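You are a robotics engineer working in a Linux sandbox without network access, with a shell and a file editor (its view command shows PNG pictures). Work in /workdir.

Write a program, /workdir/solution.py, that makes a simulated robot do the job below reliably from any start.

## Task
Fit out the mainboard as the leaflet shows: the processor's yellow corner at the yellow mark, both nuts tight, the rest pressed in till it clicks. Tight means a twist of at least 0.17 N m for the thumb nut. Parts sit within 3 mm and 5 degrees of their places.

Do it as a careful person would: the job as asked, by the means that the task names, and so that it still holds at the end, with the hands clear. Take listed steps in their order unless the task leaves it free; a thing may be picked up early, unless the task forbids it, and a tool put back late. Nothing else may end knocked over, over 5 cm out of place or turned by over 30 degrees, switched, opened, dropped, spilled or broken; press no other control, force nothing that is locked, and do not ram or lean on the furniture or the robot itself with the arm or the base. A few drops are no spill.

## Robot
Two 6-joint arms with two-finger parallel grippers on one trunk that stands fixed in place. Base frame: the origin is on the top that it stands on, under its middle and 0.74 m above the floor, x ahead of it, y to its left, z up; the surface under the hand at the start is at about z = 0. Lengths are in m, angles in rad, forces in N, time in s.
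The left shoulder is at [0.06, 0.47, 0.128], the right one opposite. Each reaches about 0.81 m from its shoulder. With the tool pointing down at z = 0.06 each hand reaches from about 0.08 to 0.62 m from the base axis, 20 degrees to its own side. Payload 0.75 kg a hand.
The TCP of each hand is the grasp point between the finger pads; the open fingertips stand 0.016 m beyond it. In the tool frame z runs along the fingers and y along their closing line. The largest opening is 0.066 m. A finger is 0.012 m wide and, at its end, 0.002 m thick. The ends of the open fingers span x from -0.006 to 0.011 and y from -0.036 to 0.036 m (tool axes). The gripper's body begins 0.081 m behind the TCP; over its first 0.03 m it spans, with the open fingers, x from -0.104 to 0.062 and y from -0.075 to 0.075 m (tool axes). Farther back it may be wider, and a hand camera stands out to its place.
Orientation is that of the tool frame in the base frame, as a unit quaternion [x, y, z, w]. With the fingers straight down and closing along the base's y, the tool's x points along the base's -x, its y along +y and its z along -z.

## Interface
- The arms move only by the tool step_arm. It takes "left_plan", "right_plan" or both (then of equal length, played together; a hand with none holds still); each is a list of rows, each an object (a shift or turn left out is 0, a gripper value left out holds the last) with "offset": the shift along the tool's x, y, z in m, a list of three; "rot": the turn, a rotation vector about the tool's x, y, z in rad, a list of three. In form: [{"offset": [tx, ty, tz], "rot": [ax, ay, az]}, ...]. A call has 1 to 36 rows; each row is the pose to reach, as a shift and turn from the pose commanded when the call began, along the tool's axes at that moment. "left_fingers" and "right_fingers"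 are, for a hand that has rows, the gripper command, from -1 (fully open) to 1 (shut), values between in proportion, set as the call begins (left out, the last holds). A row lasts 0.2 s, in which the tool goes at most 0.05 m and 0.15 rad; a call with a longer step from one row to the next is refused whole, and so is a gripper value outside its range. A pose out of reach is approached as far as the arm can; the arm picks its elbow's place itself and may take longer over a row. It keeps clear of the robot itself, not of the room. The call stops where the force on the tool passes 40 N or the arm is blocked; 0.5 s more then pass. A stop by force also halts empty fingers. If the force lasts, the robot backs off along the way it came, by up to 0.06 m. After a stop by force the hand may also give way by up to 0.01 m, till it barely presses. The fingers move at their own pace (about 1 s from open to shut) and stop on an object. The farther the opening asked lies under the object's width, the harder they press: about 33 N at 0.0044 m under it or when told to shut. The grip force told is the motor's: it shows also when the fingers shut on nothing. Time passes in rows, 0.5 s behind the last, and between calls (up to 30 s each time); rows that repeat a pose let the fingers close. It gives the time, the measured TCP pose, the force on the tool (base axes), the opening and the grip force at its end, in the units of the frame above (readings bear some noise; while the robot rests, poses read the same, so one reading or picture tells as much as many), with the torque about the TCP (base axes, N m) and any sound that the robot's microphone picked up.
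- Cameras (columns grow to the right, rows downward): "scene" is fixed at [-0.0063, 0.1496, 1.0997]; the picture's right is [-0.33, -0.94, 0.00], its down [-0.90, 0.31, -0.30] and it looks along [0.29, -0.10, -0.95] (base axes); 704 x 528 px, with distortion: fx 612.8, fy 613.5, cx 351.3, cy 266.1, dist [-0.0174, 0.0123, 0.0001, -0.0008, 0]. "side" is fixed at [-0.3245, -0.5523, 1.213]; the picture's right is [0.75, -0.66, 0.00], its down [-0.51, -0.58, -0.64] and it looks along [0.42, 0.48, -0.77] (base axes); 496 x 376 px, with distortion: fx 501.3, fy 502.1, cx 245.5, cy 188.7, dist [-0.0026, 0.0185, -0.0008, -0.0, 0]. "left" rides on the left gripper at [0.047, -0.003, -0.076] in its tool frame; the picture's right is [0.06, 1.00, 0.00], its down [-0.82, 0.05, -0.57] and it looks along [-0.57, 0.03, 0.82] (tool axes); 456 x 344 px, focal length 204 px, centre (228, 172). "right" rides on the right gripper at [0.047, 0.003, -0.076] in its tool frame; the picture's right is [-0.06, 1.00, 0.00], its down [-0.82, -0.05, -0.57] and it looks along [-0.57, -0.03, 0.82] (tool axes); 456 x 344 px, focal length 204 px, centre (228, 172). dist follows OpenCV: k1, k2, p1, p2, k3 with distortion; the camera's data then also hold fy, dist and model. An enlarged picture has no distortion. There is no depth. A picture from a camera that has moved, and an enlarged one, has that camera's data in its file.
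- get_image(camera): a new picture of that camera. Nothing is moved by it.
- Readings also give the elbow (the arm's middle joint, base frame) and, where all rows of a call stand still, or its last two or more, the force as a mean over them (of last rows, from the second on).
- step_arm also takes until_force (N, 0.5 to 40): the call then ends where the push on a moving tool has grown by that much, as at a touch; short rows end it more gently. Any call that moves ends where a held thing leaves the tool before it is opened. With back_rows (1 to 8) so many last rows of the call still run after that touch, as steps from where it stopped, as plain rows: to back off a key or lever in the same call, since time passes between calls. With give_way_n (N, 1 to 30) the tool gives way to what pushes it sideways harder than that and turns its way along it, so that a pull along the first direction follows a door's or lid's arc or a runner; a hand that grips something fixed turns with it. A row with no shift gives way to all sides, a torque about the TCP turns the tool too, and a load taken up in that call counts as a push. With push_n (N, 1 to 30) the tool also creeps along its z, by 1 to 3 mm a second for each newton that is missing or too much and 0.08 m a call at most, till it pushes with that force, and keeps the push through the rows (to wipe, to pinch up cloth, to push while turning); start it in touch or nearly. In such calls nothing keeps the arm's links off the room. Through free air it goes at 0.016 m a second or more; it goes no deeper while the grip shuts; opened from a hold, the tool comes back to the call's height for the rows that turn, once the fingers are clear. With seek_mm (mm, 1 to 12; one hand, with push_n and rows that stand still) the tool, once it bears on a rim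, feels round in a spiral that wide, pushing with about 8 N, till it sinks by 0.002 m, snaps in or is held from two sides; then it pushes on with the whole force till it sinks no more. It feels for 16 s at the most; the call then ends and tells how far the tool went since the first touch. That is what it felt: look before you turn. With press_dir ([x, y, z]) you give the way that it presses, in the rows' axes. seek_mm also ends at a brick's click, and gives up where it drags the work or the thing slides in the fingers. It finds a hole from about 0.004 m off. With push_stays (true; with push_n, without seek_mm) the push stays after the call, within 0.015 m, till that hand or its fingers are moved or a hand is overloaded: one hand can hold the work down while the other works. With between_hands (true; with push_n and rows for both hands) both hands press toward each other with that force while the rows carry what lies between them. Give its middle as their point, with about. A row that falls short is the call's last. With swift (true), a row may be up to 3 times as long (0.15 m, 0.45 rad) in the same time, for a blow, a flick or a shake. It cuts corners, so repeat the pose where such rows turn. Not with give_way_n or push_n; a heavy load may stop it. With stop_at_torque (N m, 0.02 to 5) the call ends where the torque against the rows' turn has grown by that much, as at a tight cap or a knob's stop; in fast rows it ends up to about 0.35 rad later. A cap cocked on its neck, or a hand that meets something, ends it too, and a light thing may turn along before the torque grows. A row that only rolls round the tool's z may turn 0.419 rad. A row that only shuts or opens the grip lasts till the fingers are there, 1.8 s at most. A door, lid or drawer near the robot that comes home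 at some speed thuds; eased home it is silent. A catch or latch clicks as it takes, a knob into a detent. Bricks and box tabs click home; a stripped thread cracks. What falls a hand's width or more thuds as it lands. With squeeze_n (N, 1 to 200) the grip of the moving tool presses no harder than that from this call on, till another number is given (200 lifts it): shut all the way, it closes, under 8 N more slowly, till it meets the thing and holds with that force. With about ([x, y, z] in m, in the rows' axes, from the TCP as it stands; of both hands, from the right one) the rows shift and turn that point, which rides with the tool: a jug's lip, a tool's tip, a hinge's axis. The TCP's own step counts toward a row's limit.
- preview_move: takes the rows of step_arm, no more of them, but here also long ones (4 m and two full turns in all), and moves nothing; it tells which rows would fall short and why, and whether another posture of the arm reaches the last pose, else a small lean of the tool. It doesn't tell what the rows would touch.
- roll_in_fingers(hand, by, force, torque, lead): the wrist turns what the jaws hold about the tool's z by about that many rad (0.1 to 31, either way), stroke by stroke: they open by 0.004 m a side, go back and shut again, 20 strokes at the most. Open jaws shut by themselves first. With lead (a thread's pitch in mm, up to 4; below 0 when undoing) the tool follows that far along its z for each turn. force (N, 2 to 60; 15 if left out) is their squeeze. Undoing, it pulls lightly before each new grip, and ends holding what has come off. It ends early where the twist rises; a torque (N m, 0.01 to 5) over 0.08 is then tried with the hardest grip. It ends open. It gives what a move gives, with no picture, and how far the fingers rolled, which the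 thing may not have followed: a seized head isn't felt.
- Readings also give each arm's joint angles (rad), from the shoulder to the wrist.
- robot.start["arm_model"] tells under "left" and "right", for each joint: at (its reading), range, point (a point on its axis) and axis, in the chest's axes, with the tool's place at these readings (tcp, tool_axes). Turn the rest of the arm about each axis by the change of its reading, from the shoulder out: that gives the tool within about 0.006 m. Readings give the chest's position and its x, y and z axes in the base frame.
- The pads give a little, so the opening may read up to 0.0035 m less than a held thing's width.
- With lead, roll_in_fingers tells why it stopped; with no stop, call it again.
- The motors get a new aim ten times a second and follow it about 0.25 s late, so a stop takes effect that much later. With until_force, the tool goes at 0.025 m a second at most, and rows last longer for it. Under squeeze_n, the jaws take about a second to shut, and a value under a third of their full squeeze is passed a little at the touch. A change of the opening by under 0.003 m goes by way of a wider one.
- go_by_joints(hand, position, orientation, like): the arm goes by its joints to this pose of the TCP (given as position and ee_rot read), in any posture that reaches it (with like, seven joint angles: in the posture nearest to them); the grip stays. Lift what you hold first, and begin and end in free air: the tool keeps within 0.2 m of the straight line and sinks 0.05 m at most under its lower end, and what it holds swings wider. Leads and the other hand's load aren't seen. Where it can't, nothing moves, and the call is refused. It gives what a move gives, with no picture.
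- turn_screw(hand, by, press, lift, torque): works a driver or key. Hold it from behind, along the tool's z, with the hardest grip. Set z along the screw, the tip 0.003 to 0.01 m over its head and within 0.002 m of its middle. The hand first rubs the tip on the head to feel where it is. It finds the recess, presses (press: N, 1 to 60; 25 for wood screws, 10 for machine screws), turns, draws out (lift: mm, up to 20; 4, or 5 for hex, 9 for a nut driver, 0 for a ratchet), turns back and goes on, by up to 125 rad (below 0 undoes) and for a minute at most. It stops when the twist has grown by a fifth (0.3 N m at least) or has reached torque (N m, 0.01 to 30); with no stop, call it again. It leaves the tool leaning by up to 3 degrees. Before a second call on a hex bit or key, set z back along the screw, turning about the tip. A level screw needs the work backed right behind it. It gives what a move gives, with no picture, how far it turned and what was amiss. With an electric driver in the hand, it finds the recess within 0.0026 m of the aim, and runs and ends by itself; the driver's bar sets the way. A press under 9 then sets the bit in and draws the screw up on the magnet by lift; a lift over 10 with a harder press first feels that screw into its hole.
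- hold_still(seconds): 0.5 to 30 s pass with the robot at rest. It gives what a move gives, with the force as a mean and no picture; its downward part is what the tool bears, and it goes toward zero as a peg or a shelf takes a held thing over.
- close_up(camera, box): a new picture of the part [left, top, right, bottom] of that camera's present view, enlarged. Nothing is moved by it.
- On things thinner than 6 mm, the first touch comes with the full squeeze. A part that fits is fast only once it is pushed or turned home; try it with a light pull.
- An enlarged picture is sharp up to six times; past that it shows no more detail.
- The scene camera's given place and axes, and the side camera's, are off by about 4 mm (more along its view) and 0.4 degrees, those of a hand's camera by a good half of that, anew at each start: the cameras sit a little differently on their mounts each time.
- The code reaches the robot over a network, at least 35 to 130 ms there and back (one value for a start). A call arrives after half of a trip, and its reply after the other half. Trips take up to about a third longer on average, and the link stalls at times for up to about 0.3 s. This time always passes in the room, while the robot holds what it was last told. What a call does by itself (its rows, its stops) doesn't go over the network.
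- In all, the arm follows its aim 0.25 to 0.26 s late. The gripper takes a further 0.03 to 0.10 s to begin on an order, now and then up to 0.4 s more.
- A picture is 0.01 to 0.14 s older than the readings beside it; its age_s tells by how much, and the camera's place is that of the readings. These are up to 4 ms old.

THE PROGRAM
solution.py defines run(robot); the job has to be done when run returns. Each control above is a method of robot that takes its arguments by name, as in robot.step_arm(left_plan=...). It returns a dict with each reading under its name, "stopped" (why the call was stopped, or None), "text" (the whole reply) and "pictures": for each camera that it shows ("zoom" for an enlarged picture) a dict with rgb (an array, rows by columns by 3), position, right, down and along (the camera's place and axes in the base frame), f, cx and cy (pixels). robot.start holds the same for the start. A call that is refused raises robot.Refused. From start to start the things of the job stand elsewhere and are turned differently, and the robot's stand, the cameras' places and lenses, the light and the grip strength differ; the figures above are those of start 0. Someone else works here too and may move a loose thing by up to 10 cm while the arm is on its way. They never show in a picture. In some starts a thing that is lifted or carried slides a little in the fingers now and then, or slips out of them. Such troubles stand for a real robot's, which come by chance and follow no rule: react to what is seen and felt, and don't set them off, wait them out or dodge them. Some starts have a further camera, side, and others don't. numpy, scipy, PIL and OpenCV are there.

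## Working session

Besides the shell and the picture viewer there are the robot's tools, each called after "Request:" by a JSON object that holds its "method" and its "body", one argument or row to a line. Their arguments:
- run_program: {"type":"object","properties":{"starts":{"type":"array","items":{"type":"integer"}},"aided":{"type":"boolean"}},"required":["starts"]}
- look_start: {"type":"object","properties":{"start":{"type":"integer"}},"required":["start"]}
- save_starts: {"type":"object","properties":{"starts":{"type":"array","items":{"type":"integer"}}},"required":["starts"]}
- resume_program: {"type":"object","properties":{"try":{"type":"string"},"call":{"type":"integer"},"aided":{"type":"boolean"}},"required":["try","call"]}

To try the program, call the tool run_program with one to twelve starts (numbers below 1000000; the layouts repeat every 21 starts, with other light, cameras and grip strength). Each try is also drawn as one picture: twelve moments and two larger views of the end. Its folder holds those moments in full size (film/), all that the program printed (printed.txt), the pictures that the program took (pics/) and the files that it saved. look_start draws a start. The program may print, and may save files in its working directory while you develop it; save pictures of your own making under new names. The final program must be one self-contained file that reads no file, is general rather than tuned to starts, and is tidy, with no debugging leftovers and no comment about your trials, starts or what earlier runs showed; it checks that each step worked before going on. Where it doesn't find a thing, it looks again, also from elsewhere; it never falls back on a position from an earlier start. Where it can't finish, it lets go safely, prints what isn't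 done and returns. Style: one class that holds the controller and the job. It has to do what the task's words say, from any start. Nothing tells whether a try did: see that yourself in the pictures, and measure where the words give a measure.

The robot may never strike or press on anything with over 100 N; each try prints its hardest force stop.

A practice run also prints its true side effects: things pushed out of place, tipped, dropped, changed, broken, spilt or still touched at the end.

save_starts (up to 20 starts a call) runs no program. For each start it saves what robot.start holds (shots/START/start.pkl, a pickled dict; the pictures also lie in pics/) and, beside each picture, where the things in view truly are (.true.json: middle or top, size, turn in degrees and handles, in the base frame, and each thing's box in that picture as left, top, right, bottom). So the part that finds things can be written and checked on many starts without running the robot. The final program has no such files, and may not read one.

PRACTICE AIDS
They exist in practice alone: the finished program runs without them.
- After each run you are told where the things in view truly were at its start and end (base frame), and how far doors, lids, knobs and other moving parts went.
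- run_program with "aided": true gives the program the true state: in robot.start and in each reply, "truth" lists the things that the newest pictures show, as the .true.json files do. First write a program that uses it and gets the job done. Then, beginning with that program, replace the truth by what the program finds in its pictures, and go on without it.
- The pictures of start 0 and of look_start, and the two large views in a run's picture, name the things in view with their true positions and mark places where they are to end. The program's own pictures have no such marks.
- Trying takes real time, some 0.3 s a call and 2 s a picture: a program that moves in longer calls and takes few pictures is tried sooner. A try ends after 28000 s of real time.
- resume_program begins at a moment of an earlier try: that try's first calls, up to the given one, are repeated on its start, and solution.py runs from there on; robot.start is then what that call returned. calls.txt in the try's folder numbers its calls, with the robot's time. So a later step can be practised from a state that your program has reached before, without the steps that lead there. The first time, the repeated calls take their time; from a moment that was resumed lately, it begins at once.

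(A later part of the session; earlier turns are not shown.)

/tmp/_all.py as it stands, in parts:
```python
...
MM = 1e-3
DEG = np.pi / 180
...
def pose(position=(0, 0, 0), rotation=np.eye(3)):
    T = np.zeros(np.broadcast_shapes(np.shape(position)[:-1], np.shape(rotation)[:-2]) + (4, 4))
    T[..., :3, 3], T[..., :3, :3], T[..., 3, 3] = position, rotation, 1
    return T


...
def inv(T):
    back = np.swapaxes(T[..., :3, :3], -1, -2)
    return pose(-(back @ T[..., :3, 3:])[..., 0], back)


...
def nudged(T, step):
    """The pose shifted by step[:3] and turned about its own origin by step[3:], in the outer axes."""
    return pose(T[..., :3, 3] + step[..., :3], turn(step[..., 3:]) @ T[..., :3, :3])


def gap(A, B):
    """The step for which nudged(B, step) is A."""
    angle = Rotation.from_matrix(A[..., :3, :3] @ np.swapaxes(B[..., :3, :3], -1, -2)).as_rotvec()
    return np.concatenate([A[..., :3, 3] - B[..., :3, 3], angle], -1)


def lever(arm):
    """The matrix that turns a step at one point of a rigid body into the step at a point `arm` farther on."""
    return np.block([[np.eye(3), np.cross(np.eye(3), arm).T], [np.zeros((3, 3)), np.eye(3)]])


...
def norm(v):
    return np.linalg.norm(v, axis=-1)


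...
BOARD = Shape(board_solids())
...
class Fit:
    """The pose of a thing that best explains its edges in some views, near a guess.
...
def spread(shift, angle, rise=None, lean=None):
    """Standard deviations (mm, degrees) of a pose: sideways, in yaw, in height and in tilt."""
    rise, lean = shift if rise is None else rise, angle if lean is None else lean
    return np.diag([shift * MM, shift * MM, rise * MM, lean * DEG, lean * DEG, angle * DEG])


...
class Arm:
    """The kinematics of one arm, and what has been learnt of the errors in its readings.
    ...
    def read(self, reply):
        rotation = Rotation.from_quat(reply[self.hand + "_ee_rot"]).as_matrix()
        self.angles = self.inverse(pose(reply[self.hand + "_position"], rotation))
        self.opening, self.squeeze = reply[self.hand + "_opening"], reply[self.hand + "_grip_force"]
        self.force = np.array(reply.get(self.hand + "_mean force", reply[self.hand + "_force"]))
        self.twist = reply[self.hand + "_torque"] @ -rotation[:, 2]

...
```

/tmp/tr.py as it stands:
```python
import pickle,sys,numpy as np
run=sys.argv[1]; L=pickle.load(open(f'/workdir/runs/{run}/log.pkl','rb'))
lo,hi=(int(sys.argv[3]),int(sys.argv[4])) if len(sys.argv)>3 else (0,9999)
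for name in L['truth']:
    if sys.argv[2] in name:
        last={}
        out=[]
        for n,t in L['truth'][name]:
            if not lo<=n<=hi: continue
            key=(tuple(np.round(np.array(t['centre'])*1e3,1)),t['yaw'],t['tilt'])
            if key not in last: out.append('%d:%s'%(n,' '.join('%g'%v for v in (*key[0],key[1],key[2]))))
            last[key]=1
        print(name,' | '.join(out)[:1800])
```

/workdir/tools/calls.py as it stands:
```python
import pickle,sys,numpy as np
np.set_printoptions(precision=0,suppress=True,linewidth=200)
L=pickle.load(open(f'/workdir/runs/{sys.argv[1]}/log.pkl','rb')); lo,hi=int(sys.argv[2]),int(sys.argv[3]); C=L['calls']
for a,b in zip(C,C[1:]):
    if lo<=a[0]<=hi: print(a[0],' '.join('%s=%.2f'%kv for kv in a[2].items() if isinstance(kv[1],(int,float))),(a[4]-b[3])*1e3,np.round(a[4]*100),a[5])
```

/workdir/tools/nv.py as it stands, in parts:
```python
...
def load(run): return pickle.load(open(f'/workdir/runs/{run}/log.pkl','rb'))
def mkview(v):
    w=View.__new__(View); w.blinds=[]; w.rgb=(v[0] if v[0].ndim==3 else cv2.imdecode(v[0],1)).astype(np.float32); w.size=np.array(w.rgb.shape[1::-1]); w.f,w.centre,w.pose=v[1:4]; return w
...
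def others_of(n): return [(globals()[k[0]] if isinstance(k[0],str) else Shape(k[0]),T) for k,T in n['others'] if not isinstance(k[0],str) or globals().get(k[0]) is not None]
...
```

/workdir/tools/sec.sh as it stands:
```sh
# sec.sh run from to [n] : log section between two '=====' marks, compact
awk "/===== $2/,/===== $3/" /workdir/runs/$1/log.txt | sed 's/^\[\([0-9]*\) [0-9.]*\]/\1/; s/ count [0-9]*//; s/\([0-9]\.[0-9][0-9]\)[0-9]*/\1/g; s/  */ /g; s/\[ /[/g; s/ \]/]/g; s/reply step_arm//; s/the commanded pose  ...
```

```bash
cd /workdir; cat > /tmp/bf2.py <<'EOF'
exec(open('/workdir/tools/nv.py').read().split("if __name__")[0])
np.set_printoptions(precision=1)
rs=np.random.RandomState(1)
for r in sys.argv[1:]:
    N=load(r)['notes']; B=pickle.load(open(f'/workdir/runs/{r}/cooler0.pkl','rb'))['things'][0]; D=[];S=[]; ok=[]
    for i,n in enumerate(N):
        if n['what']=='board' and i>14 and n['hand']=='left':
            vs=[mkview(v) for v in n['views']]; o=others_of(n); there=lever(B[:3,3]-vs[0].pose[:3,3]); doubt=np.linalg.cholesky(there@(Arm.NOISE*1.3)@there.T)
            near=Fit(vs,BOARD,B,doubt,o,0)
            g=gap(inv(B)@near.pose,np.eye(4))/np.r_[[MM]*3,[DEG]*3]; h=gap(inv(B)@n['pose'],np.eye(4))/np.r_[[MM]*3,[DEG]*3]; D.append(g)
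            if n['score']>near.score+.02 or abs(g-h)[:3].max()>.7: print(r[4:],i,'near %.2f far %.2f'%(near.score,n['score']),g,h)
            if i%3==0:
                G=nudged(B,np.r_[rs.randn(2)*8*MM,0,0,0,rs.randn()*4*DEG]); f0=Fit(vs,BOARD,G,doubt,o,0)
                f=Fit(vs,BOARD,Fit(vs[:1],BOARD,G,spread(10,5,.5,.2),o,4000).pose,spread(3,1.5),o,0)
                ok.append('%.2f>%.2f%s'%(f0.score,f.score,'' if norm(gap(f.pose,n['pose'])[:3])<.001 else '!'))
    print(r,len(D),'rms',np.sqrt(np.mean(np.array(D)**2,0))*10,*ok)
EOF
(OMP_NUM_THREADS=1 python3 /tmp/bf2.py 037_start0 037_start4 > /tmp/o1 & OMP_NUM_THREADS=1 python3 /tmp/bf2.py 037_start2 037_start27 >/tmp/o2; wait); cat /tmp/o1 /tmp/o2 | sed 's/  */ /g'
```

```text
start0 18 near 0.73 far 0.76 [-0.4 0.4 -0. 0.1 -0. 0.1] [-0.4 0.4 -0. 0.1 -0.1 0.1]
start0 19 near 0.70 far 0.73 [ 0.1 -0.1 0.3 0.1 0. -0. ] [ 0. -0. 0.3 0.2 0.1 -0. ]
start0 27 near 0.77 far 0.79 [-0.1 -0.3 -0.6 0. 0. -0. ] [-0.1 -0.3 -0.6 0.1 0. -0. ]
start0 34 near 0.78 far 0.81 [ 0.9 -0. 0.4 0. -0.1 -0.1] [ 0.9 -0. 0.4 0.1 -0.2 -0.1]
start0 36 near 0.83 far 0.88 [ 1. 0.6 -0. 0.2 -0. -0. ] [ 1. 0.6 -0.2 0.3 0. -0. ]
start0 53 near 0.69 far 0.72 [-0.2 0.4 -0.2 0.2 0.1 0. ] [-0.3 0.4 -0.1 0.4 0.1 0. ]
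start0 55 near 0.68 far 0.70 [-0.9 0.6 -0.3 0.2 0.1 0.1] [-1. 0.6 -0.2 0.3 0.1 0.1]
start0 56 near 0.73 far 0.78 [-0.4 0.1 -0.1 0. 0.1 0.1] [-0.4 0.1 -0.1 0.1 0.1 0.1]
start0 58 near 0.79 far 0.82 [-0.4 0.3 -0.7 0.1 0.1 -0. ] [-0.4 0.3 -0.8 0.2 0.2 -0.1]
start0 75 near 0.78 far 0.81 [-0.5 0.4 -0.4 0.1 0.2 -0.1] [-0.5 0.9 -0.5 1. 0.3 0.2]
start0 76 near 0.76 far 0.76 [-0.4 -0.1 -0.3 -0. 0.1 0. ] [-0.8 -0.8 0.9 -0.5 -0. -0.1]
start0 88 near 0.59 far 0.54 [ 0. -1.3 -0.3 -0.1 -0. 0. ] [-0. -2.5 -0.3 0.2 0.2 -0. ]
start0 90 near 0.70 far 0.72 [-0.2 -0.2 -0.2 -0. 0.1 -0. ] [-0.4 -0.2 0.1 0.2 0.4 -0.1]
start0 91 near 0.54 far 0.57 [-0.1 -0.3 -0.3 -0. 0. -0.1] [-0.1 -0.5 -0.4 0.5 0.1 -0.1]
start0 93 near 0.58 far 0.61 [-0.1 -0.3 -0.5 -0. -0. 0. ] [ 0. -0.3 -0.9 0.1 -0.5 0. ]
start0 94 near 0.65 far 0.69 [ 0.1 -0.6 -0.3 -0. -0. 0. ] [ 0.1 -0.7 -0.4 0.2 -0. 0.1]
start0 109 near 0.70 far 0.73 [ 0.2 0.3 0.2 0.1 -0. -0. ] [ 0.2 0.4 0.5 0.5 -0.2 -0.1]
start0 139 near 0.57 far 0.59 [-0.5 0.2 -0.5 0.1 0.2 -0. ] [-0.4 0.2 -0.4 0.1 0.4 -0.1]
037_start0 44 rms [4. 3.3 3.4 0.7 0.7 0.5] 0.05>0.73 0.16>0.77 0.12>0.54! 0.12>0.68 0.20>0.78 0.16>0.75 0.22>0.70 0.06>0.60! 0.07>0.60 0.05>0.73 0.23>0.73 0.06>0.19! 0.17>0.67 0.26>0.65
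start4 25 near 0.78 far 0.82 [-0.3 -0.4 -0.1 -0.1 0.1 0.1] [-0.3 -0.5 -0.1 -0.2 0.1 0.1]
start4 27 near 0.80 far 0.84 [-0.3 -0.1 -0.1 -0.1 -0. 0. ] [-0.3 -0.3 -0.1 -0.3 -0.1 -0.1]
start4 28 near 0.80 far 0.82 [ 0.1 -0.1 -0. -0.1 -0. -0. ] [ 0.1 -0.1 0. -0.1 -0.1 -0. ]
start4 36 near 0.83 far 0.86 [ 0. -0.2 0. -0.2 -0.1 -0. ] [ 0. -0.3 0.3 -0.4 -0.1 -0. ]
start4 38 near 0.78 far 0.81 [-0.3 -0.1 -0.1 -0.1 -0. -0. ] [-0.4 -0.2 0.1 -0.3 -0.1 -0.1]
start4 40 near 0.82 far 0.86 [-0.5 -0.1 -0.2 -0.1 0. -0.1] [-0.6 -0.2 0. -0.3 -0. -0.2]
start4 47 near 0.66 far 0.69 [ 0.1 0.2 0.3 0.1 -0. -0.1] [ 0.1 0.3 0.4 0.2 -0.1 -0.1]
start4 59 near 0.71 far 0.74 [-0.1 -0.1 -0. -0.1 -0. 0. ] [-0.1 -0.2 -0. -0.2 -0.1 0. ]
start4 67 near 0.74 far 0.78 [-0.1 0.2 0. 0. 0. -0. ] [-0.1 0.2 0. 0. 0.1 -0. ]
start4 69 near 0.77 far 0.83 [ 0.2 0.1 0. 0. -0.1 0. ] [ 0.2 0.1 0.1 -0.1 -0.6 -0. ]
start4 78 near 0.73 far 0.77 [0.4 0.1 0.1 0. 0. 0. ] [0.4 0.1 0.1 0.1 0.1 0. ]
start4 90 near 0.57 far 0.60 [-0. 0.2 0.1 0. 0.1 -0.1] [-0.2 0.3 0.2 0.2 0.3 -0.1]
start4 105 near 0.69 far 0.71 [ 0.3 -0.1 -0.3 0. -0.1 -0.1] [ 0.4 0. -0.1 0.4 -0.3 -0.2]
start4 162 near 0.50 far 0.54 [ 0.1 0.3 0.1 -0. -0. -0.1] [ 0.2 0.3 0.2 -0.2 -0.1 -0.1]
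037_start4 53 rms [3.5 2.2 1.8 0.6 0.5 0.6] 0.07>0.75 0.11>0.80 0.09>0.83 0.11>0.80 0.08>0.74 0.16>0.70 0.03>0.46! 0.32>0.62 0.09>0.70 0.04>0.66 0.26>0.70 0.05>0.59 0.14>0.56 0.21>0.65 0.17>0.55 0.11>0.55 0.09>0.55 0.06>0.55 0.15>0.51 0.06>0.53 0.26>0.71 0.10>0.70
start2 25 near 0.67 far 0.70 [-0.2 -0.5 -0.3 -0. 0. -0.1] [-0.3 -0.6 -0.5 0. 0.2 -0.1]
start2 28 near 0.77 far 0.80 [-0.1 0.3 0. 0.1 -0. -0. ] [-0.1 0.3 0. 0.1 -0. -0. ]
start2 34 near 0.82 far 0.85 [ 0.4 -0.1 0.1 0. -0.1 -0.1] [ 0.4 -0.1 0. 0. -0.2 -0.2]
start2 36 near 0.88 far 0.91 [ 0.1 0.1 -0.2 0. 0.1 -0.1] [ 0.1 0.1 -0.2 -0. 0.1 -0.1]
start2 37 near 0.76 far 0.80 [ 0.2 -0.1 0.2 -0. -0.1 -0. ] [ 0.1 -0.2 0.5 -0.2 -0.5 -0.2]
start2 46 near 0.61 far 0.63 [ 0. 0.2 -0. 0.1 -0. -0.1] [ 0. 0.3 0. 0.1 -0.1 -0.1]
start2 54 near 0.71 far 0.73 [-0.2 0. -0.1 0.1 0. 0. ] [-0.3 0.1 0. 0.2 -0. 0.1]
start2 55 near 0.79 far 0.81 [ 0. 0.1 -0.2 0. 0. -0. ] [ 0. 0.1 -0.2 0. 0. -0. ]
start2 57 near 0.80 far 0.83 [ 0.2 -0.1 0. 0. -0.1 -0. ] [ 0.2 -0.1 -0. 0.1 -0.2 -0. ]
start2 66 near 0.71 far 0.74 [-0. -0. -0.1 0. 0. -0. ] [-0. -0. -0.1 -0. 0.1 -0.1]
start2 74 near 0.81 far 0.84 [-0.3 0.2 -0.1 0. 0.1 -0. ] [-0.2 0.4 -0.2 0.4 0.3 0.1]
start2 75 near 0.74 far 0.79 [-0.3 0.1 -0.1 -0. 0.1 0. ] [-0.3 0.2 -0.1 0.1 0.3 0.1]
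start2 101 near 0.71 far 0.74 [-0.1 0.4 0.1 0.1 -0. 0. ] [ 0.1 0.9 0.4 1. -0.4 0. ]
start2 105 near 0.68 far 0.73 [-0.3 0.3 0. 0. -0. 0.1] [-0.1 0.7 0.4 0.7 -0.4 0. ]
start2 109 near 0.69 far 0.71 [-0.3 0.4 -0.2 0. -0. 0. ] [-0.2 0.8 0. 0.6 -0.3 0. ]
start2 113 near 0.66 far 0.69 [-0.2 0.1 0.1 0. -0. 0. ] [-0.1 0.5 0.4 0.6 -0.3 0. ]
start2 117 near 0.66 far 0.69 [-0.3 0.2 0.2 0.1 0. 0. ] [-0.2 0.6 0.5 0.6 -0.2 0. ]
start2 119 near 0.66 far 0.68 [-0. -0.4 0.1 -0.1 -0. -0.1] [ 0.2 -0.7 0.4 -0.3 -0.4 -0.3]
start2 121 near 0.68 far 0.70 [-0. 0. 0. 0. -0. 0.] [ 0.2 0.4 0.2 0.6 -0.4 -0.1]
start2 125 near 0.70 far 0.73 [ 0.1 0.1 0.1 0. -0.1 -0. ] [ 0.3 0.4 0.5 0.6 -0.4 -0. ]
start2 177 near 0.43 far 0.45 [ 0.1 -0.1 -0.6 -0.1 0. -0. ] [ 0.3 -0.1 -0.9 -0.1 -0.1 -0.1]
start2 182 near 0.45 far 0.44 [ 0.1 -0.2 -0.6 -0.1 -0. -0. ] [ 0.6 -0.2 -1.6 0.3 -0.3 0. ]
037_start2 60 rms [2. 2.1 2.2 0.4 0.4 0.5] 0.03>0.74 0.15>0.69 0.12>0.56! 0.06>0.67 0.11>0.71 0.19>0.80 0.18>0.70 0.05>0.71 0.20>0.68! 0.33>0.78 0.12>0.78 0.07>0.28 0.02>0.68 0.10>0.71 0.05>0.64 0.03>0.68 0.31>0.64 0.35>0.70 0.14>0.74 0.12>0.74 0.05>0.50! 0.27>0.50 0.07>0.69 0.02>0.59 0.06>0.44 0.07>0.66 0.23>0.72 0.83>0.87 0.40>0.86
start27 25 near 0.85 far 0.87 [-0.2 -0.3 0.4 0. -0. -0. ] [-0.2 -0.2 0.4 0.1 -0. -0. ]
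start27 27 near 0.84 far 0.86 [-0.4 0. -0. 0.1 0. -0.1] [-0.4 0.1 -0.2 0.3 -0. -0.1]
start27 43 near 0.84 far 0.86 [ 0. -0.2 -0.3 0. -0. -0. ] [ 0. -0.2 -0.3 0.1 -0.1 0. ]
start27 55 near 0.72 far 0.74 [-0. 0.3 -0.3 0. 0. -0. ] [-0. 0.2 -0.3 0. 0.1 -0. ]
start27 101 near 0.68 far 0.70 [ 0.2 0.4 -0.1 0.1 -0. -0.1] [ 0.2 0.4 -0. 0.5 0.2 -0.3]
start27 105 near 0.62 far 0.65 [ 0.5 -0.4 -0.1 -0. -0.1 -0. ] [ 0.5 -0.4 0. 0.1 -0.2 -0. ]
start27 119 near 0.58 far 0.61 [ 0.3 0. -0.2 -0. -0. 0. ] [ 0.3 -0.1 -0.7 -0.6 -0.1 -0.1]
start27 126 near 0.47 far 0.49 [ 0.1 0.4 -0.3 0.1 -0. 0. ] [ 0.1 0.4 -0.4 0.2 -0.1 0. ]
start27 139 near 0.51 far 0.54 [ 0.5 0.2 -0.3 0.1 -0.1 0. ] [ 0.5 0.2 -0.4 0.2 -0.2 0. ]
start27 151 near 0.52 far 0.62 [ 0.1 0.5 -0. 0.2 -0. -0. ] [-0. 0.2 -0.2 0.6 -0.5 0.2]
start27 182 near 0.54 far 0.59 [ 0.4 -0.5 -0.5 -0.1 -0.1 -0. ] [ 0.4 -0.4 -0.8 0.2 0.4 -0.1]
037_start27 52 rms [3.2 3.6 2.7 0.8 0.6 0.6] 0.14>0.75 0.13>0.85 0.15>0.83 0.50>0.90 0.13>0.75 0.20>0.79 0.21>0.83 0.10>0.82 0.13>0.78 0.08>0.74 0.05>0.72 0.13>0.63 0.02>0.70 0.08>0.63 0.18>0.69 0.04>0.80 0.15>0.63 0.13>0.52 0.13>0.52 0.39>0.50 0.10>0.47 0.04>0.19! 0.03>0.61 0.57>0.61
```

```bash
cd /workdir; bash tools/sec.sh 037_start4 "first nut 0" "second nut 0" 70 | grep -v "fit .* board"; bash tools/sec.sh 037_start4 "sound card 0" "network card 0" 70 | grep -E "touch|bear|RETRY|firm|SEAT|thumb|grasp"; bash tools/sec.sh 037_start27 "boot stick 0" "xx" 70 | grep -vE "fit .* (board|seated)"
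```

```text
134 ===== first nut 0
136 fit 30 inspect first nut score 0.88
136 merits [0.86 0.83] [-1.91 0.35 -0.01 0.01 -0.01 -0.42]
138 fit 31 first nut score 0.79
140 fit 32 first nut score 0.79
141 at grasp [0.07 -0.43 0.35 -0.2 -0.03 -0.27] [1.5 -1. 2.]
142 gripped 0.02 33.5 width 0.02
146 fit 33 held first nut score 0.84
146 firm 0.76 loose 0.84 wild 0.85 [-0.27 0.8 0.51 -0.05 2.63 -0.45]
152 fit 35 held first nut score 0.78
152 firm 0.78 loose 0.79 wild 0.78 [-0.09 -0.04 0.04 0.07 -0.04 -0.15]
155 touch [1.46 -1.57 17.11 -0.39 -0.44 0.01] [0.3 -0.9 4.5]
158 touch [0.52 -0.8 17.3 -0.27 -0.34 0.02] [0.7 -0.6 5.7]
160 lower [1.62 -1.48 16.92 -0.62 -0.54 -0.22] [-3.2 2.2 14.6]
161 RETRY
165 fit 37 held first nut score 0.76
165 firm 0.76 loose 0.78 wild 0.80 [0.01 0.07 0.1 -0.09 0.07 -0.1]
171 fit 39 held first nut score 0.82
171 firm 0.82 loose 0.82 wild 0.84 [-0. -0.02 0.01 -0.12 0.08 -0.17]
173 touch [0.58 -0.65 16.24 -0.35 -0.34 0.21] [0.4 -1.3 1.7]
177 lower [0.13 -0.45 4.54 -0.23 -0.35 0.11] [-4.6 4.8 18.3]
184 fit 42 seated first nut score 0.64
184 SEATED first nut 0.64 [-0.07 0.23 3.93 0.63 1.47 2.62]
190 spun 5.5 [1.95 0.2 19.92] [-1.8 0.6 8.8]
196 spun 5.5 [0.95 -0.74 18.83] [-1.1 -0.9 10.7]
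201 spun 5.5 [0.49 -0.6 18.42] [-2.1 1.6 9.1]
205 spun 5.5 [0.09 1.3 17.71] [-2.4 4. 10.1]
211 spun 5.5 [1.11 -0.17 16.93] [-0.9 1.2 6.7]
215 spun 5.5 [0.72 0.65 16.42] [-2.1 0.3 10.1]
220 spun 4.9 [0.09 -0.29 15.83] [-2.3 1.5 8.8]
229 stroke [22.9 22.9 22.6] 0.08 20
236 stroke [21.7 21.7 21.7] 0.11 19
241 stroke [22.6 22.6 22.6] 0.08 19
247 stroke [22.9 22.9 22.9] 0.11 21
252 stroke [22.6 21.7 21.7] 0.20 18
258 stroke [22.6 22.9 22.] 0.07 18
264 stroke [22. 22.9 22.9] 0.14 20
267 ===== second nut 0
555 at grasp [-0.4 1.04 1.63 0.01 -0.33 0.06] [4.7 4.6 -0.2]
559 firm 0.67 loose 0.70 wild 0.70 [1.21 -1.32 0.24 -0.4 0.01 1.32]
567 at grasp [0.88 0.68 0.44 -0.03 0.01 0.3] [-1. 0.2 -1.9]
574 firm 0.40 loose 0.42 wild 0.43 [1.7 -1.2 -1.95 1.3 -0.16 0.1]
580 firm 0.37 loose 0.37 wild 0.42 [0.13 0.32 -0.13 -0.26 0. 0.02]
583 touch [1.2 -0.57 8.52 0.1 -0.48 0.11] [-2.4 2.7 15.2]
586 touch [1.08 -0.66 8.74 -0.06 -0.31 -0.2] [-2.6 -0.1 16.5]
589 touch [0.07 -0.56 8.55 -0.2 -0.14 0.13] [-4.2 2.7 16.3]
590 bear 5.0 [0.04 -0.54 8.57 0.15 0.17 0.19] [-2.2 3.3 13.3]
591 bear 11.0 [0.15 -0.55 8.46 -0.03 0.01 0.12] [-1.6 -0.8 15.5]
592 bear 17.0 [0.15 -0.55 8.46 -0.03 0.02 0.04] [-1.6 4.4 21.5]
593 bear 23.0 [0.19 -0.59 8.36 0.06 0.1 0.03] [-0.1 1.1 29.8]
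594 RETRY
598 firm 0.44 loose 0.43 wild 0.44 [-0.03 -0.17 -0.61 0.13 -0.6 0.13]
604 firm 0.34 loose 0.34 wild 0.32 [0.72 0.09 -0.15 -0.24 -0.01 -0.01]
607 touch [0.41 -0.84 8.9 -0. -0.1 0.25] [-2.8 2.6 20.1]
608 bear 5.0 [0.5 -0.81 9.01 0.15 0.05 -0.09] [-1.8 2. 15.1]
609 bear 11.0 [0.6 -0.82 8.9 -0.02 -0.1 -0.08] [-2.2 1.3 19.5]
610 bear 17.0 [0.65 -0.88 8.91 0.07 -0.02 0.08] [-2. 3.7 24.6]
611 bear 23.0 [0.75 -0.97 8.81 0.06 -0.02 -0.08] [-0.9 0.8 34.2]
612 RETRY
616 firm 0.39 loose 0.42 wild 0.40 [-4.61 0.44 3.01 -0.25 -3.54 -0.05]
620 firm 0.36 loose 0.36 wild 0.36 [-0.54 -0.01 0.15 0.15 0. -0.07]
623 touch [0.37 -0.38 6.08 -0.1 0.06 0.05] [-1.3 1.5 11.6]
624 bear 5.0 [1.04 -0.52 5.88 -0.02 -0.03 0.13] [-0.7 2.2 10.7]
625 bear 11.0 [0.4 -0.81 4.99 -0.02 0.13 -0.03] [-1.6 2.2 17.9]
626 bear 17.0 [0.2 -0.86 4.48 0.03 -0.28 -0.04] [-0.5 3.1 19.5]
627 bear 23.0 [0.14 -0.75 0.8 -0.17 0.31 0.06] [0.1 2.1 18.5]
634 SEATED sound card 0.54 [0.52 0.14 0.04 1.02 0.15 0.16]
766 ===== boot stick 0
768 fit 159 inspect boot stick score 0.84
768 merits [0.8 0.7] [-4.44 8.15 -0.11 -0.02 0.03 1.14]
771 fit 160 boot stick score 0.59
773 fit 161 boot stick score 0.73
776 at grasp [2.02 -3.83 9.88 -0.69 -0.36 -0.27] [1.1 -1.3 0.5]
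777 gripped 0.00 26.1 width 0.00
782 fit 162 held boot stick score 0.74
782 firm 0.74 loose 0.74 wild 0.74 [-0.82 1.21 -0.21 0.06 0.02 0.06]
785 fit 164 held boot stick score 0.75
785 firm 0.75 loose 0.75 wild 0.64 [-0.48 0.12 1.08 0.03 0. -0.13]
790 touch [-0.42 0.22 8.54 -0.1 0.25 0.16] [0. -1.2 3.6]
791 bear 5.0 [-0.49 0.47 5.85 -0.01 0.18 0.17] [-1. 0.1 3.5]
792 bear 11.0 [-0.99 0.51 3.04 -0. 0.19 0.16] [0.5 1.3 13.8]
793  None | heard: snap
793 bear 17.0 [-0.77 0.29 -0.95 0.12 0.1 0.08] [0.7 0.9 16.6]
800 SEATED boot stick 0.71 [-0.21 0.03 -2.6 -0.12 -0.3 0.77]
800 REVIEW
803 SEATED cooler 0.21 [-1.75 0.41 -1.16 0.81 0.99 0.99]
804 SEATED first nut 0.67 [0.9 0.17 1.21 1.13 -0.85 0.03]
805 SEATED second nut 0.56 [0.06 -0.11 0.3 1.2 -0.13 -0.59]
806 SEATED beeper 0.78 [0.2 0.06 0.56 1.19 0.56 -0.08]
807 SEATED fan 0.58 [0.31 0.46 0.03 -0.45 -0.72 -0.06]
808 SEATED first memory module 0.34 [-0.45 0.71 -0.12 -0.07 0.13 0.03]
809 SEATED second memory module 0.39 [0.37 0.46 -0.17 -1.02 -0.36 -0.06]
810 SEATED network card 0.48 [-0.4 -0.26 -0.19 0.07 -0.36 0.02]
811 SEATED sound card 0.49 [-0.41 -0.03 0.48 0.2 -1.02 0.22]
812 SEATED boot stick 0.00 [0. 0. 0. 0. 0. 0.]
815 SEATED cooler 0.11 [0.19 -1.06 0.08 0.69 -1.38 1.33]
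816 SEATED boot stick 0.78 [-1.03 0.49 -0.77 1.27 1.07 0.16]
819 SEATED cooler 0.16 [-0.74 -0.14 0.67 0.67 0.99 1.05]
819 ===== cooler 0
823 SEATED cooler 0.78 [-0.16 -1.08 -1.44 1.38 -0.79 1.69]
824 END real 1531 cpu 116
```

```bash
cd /workdir; grep "held sound" runs/037_start4/log.txt | awk '{print $4}' | tr '\n' ' '; C=3 W=520 python3 tools/nv.py 037_start4 $(grep "held sound" runs/037_start4/log.txt | awk '{print $4}' | sed -n '2p;3p;5p;6p;7p') $(grep "seated sound" runs/037_start4/log.txt | awk '{print $4}' | head -1); for i in 0 2 4 27; do python3 /tmp/tr.py 037_start$i "thumb nut" | tr '|' '\n' | awk -F'[: ]+' '{print}' | awk '$3>=40 && $3<=48 {printf "%s:%s/%s ",$1,$3,$4}' | cut -c1-700; echo; grep stroke runs/037_start$i/log.txt | sed 's/.*stroke//; s/  */ /g' | tr '\n' ';'; echo; done;  python3 tools/calls.py 037_start27 769 778
```

```text
99 102 104 106 108 110 112 134:358:47/45 146:359:47/45 147:358:46/91 151:358:45/161 156:358:45/-106 162:358:44/-60 163:358:44/-61 168:358:44/-7 169:358:44/-8 173:358:43/38 180:358:42/84 181:358:42/83 189:358:42/68 190:358:42/51 194:358:42/34 195:358:42/17 199:358:42/16 200:358:42/10 211:358:42/9 242:272:47/-179 244:358:42/9 256:272:46/-133 257:272:46/-134 263:272:45/-83 267:272:45/-15 268:272:45/-16 273:272:44/45 280:272:43/123 286:272:43/180 287:272:43/179 293:272:42/-51 293:358:42/8 294:272:42/-52 299:272:42/173 308:272:42/163 309:272:42/159 310:272:42/158 729:358:42/8 

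 [21.6 21.6 21.6] 0.08 17; [22.4 22.4 22.4] 0.26 21; [23. 22.2 21.6] 0.32 19; [22.8 22.8 21.6] 0.41 20; [22.8 23. 21.6] 0.20 17; [21.6 21.6 22. ] 0.27 22; [22.6 21.6 22. ] 0.27 20; [22.8 21.6 21.6] 0.04 19; [22.8 21.4 22. ] 0.32 21;
137:430:47/93 150:430:46/-152 157:430:46/-84 158:430:46/-85 162:430:45/-6 166:430:45/-138 172:430:44/-37 179:430:44/102 180:430:44/101 184:430:43/-118 185:430:43/-119 191:430:43/90 196:430:42/-146 204:430:42/-155 205:430:42/-172 209:430:42/171 210:430:42/153 215:430:42/137 216:430:42/120 222:430:42/115 223:430:42/99 227:430:42/82 228:430:42/74 234:430:42/63 268:344:47/-19 283:430:42/64 283:344:46/47 288:344:46/129 292:344:45/-59 299:344:44/0 300:344:44/-1 303:344:44/119 307:344:43/-110 311:344:43/33 316:344:43/-128 317:344:43/-129 321:344:42/22 326:344:42/-3 335:344:42/-19 336:344:42/-33 340:344:42/-36 347:344:42/-37 348:344:42/-38 353:344:42/-40 354:344:42/-41 

 [22.3 21.6 21.6] 0.06 18; [22.3 22.3 22.3] 0.05 20; [23. 23. 23.] 0.06 19; [22.7 22. 21.2] 0.13 18; [22.7 22.7 23. ] 0.26 22; [22.7 21.6 22. ] 0.37 21; [21.2 21.2 21.6] 0.24 19; [22.7 22. 21.2] 0.23 17; [22.3 22. 20.9] 0.29 18; [22.3 21.2 20.2] 0.22 17;
175:333:47/-113 190:333:46/-26 196:333:45/22 201:333:45/68 202:333:45/67 205:333:44/141 211:333:43/-164 215:333:43/-74 220:333:42/27 228:333:42/11 229:333:42/-6 230:333:42/-7 234:333:42/-4 235:333:42/-20 236:333:42/-38 239:333:42/-39 240:333:42/-55 241:333:42/-73 246:333:42/-89 247:333:42/-106 251:333:42/-112 252:333:42/-127 257:333:42/-134 263:333:42/-140 293:247:47/135 308:247:46/-155 315:247:45/-107 322:247:45/-61 328:247:44/-9 334:333:42/-141 334:247:44/93 340:247:43/-161 344:247:43/19 349:333:42/-142 349:247:42/141 350:248:42/141 356:248:42/121 357:248:42/120 

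 [22.9 22.9 22.6] 0.08 20; [21.7 21.7 21.7] 0.11 19; [22.6 22.6 22.6] 0.08 19; [22.9 22.9 22.9] 0.11 21; [22.6 21.7 21.7] 0.20 18; [22.6 22.9 22. ] 0.07 18; [22. 22.9 22.9] 0.14 20; [22.3 21.4 21.4] 0.26 20; [22.6 21.7 20.1] 0.14 14; [22.6 21.7 20.1] 0.04 19;
139:93:48/-165 140:93:47/-166 146:93:47/-166 156:93:46/-118 157:93:46/-119 161:93:45/-58 162:93:45/-59 167:93:45/-4 173:93:44/44 174:93:44/43 178:93:43/89 182:93:43/137 186:93:42/-153 194:93:42/-169 195:93:42/176 200:93:42/160 201:93:42/156 214:93:42/155 247:178:47/12 249:178:47/13 264:178:46/126 265:178:46/125 268:178:46/-149 273:178:45/-50 274:178:45/-52 277:178:45/84 278:178:45/83 284:178:44/-160 285:178:44/-161 289:178:43/-48 293:178:43/78 299:178:42/-167 305:178:42/15 306:178:42/14 315:178:42/-2 316:178:42/-7 317:178:42/-6 322:178:42/-22 323:178:42/-29 330:178:42/-43 331:178:42/-44 

 [21.5 21.5 21.5] 0.20 23; [21.8 21.8 21.5] 0.12 21; [22.2 21.8 21.1] 0.14 18; [21.8 21.5 20.7] 0.11 17; [22.2 21.5 20.7] 0.07 17; [23. 23. 21.8] 0.21 19; [22.2 22.2 23. ] 0.58 25; [22.6 21.5 21.8] 0.82 21;
769 left_fingers=-1.00 [ -9. -20.  72.   1. -26.   4.] [-106.   80.   80.   16.  112. -107.] [-5.  9. -2.]
770 left_fingers=-1.00 [ -8.  -0.  58.  -3. -21.   4.] [ -96.   85.   75.  -34.  113. -246.] [ 4. -6.  1.]
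772 left_fingers=0.30 [ -9. -17.  54.  -2. -20.   4.] [ -96.   87.   81.  -36.  107. -240.] [ 1. -3.  2.]
774 left_fingers=0.30 [ -3. -18.  58.  -7. -22.  12.] [ -96.   89.   86.  -38.  101. -237.] [-2.  1.  2.]
775  [ -4. -18.  71. -13. -23.  23.] [ -96.   89.   86.  -38.  101. -238.] [-4.  4.  1.]
776  [ -4. -15.  66.  -9. -29.  16.] [ -96.   89.   86.  -38.  100. -238.] [ 1. -1.  0.]
777 left_fingers=1.00 [ -2. -16.  67.  -7. -22.  16.] [ -96.   89.   86.  -38.  101. -238.] [-2.  3.  1.]
778  [ -2.  11.  74.  -5. -26.  14.] [ -96.   86.   80.  -35.  112. -244.] [ 1. -1. -3.]
```

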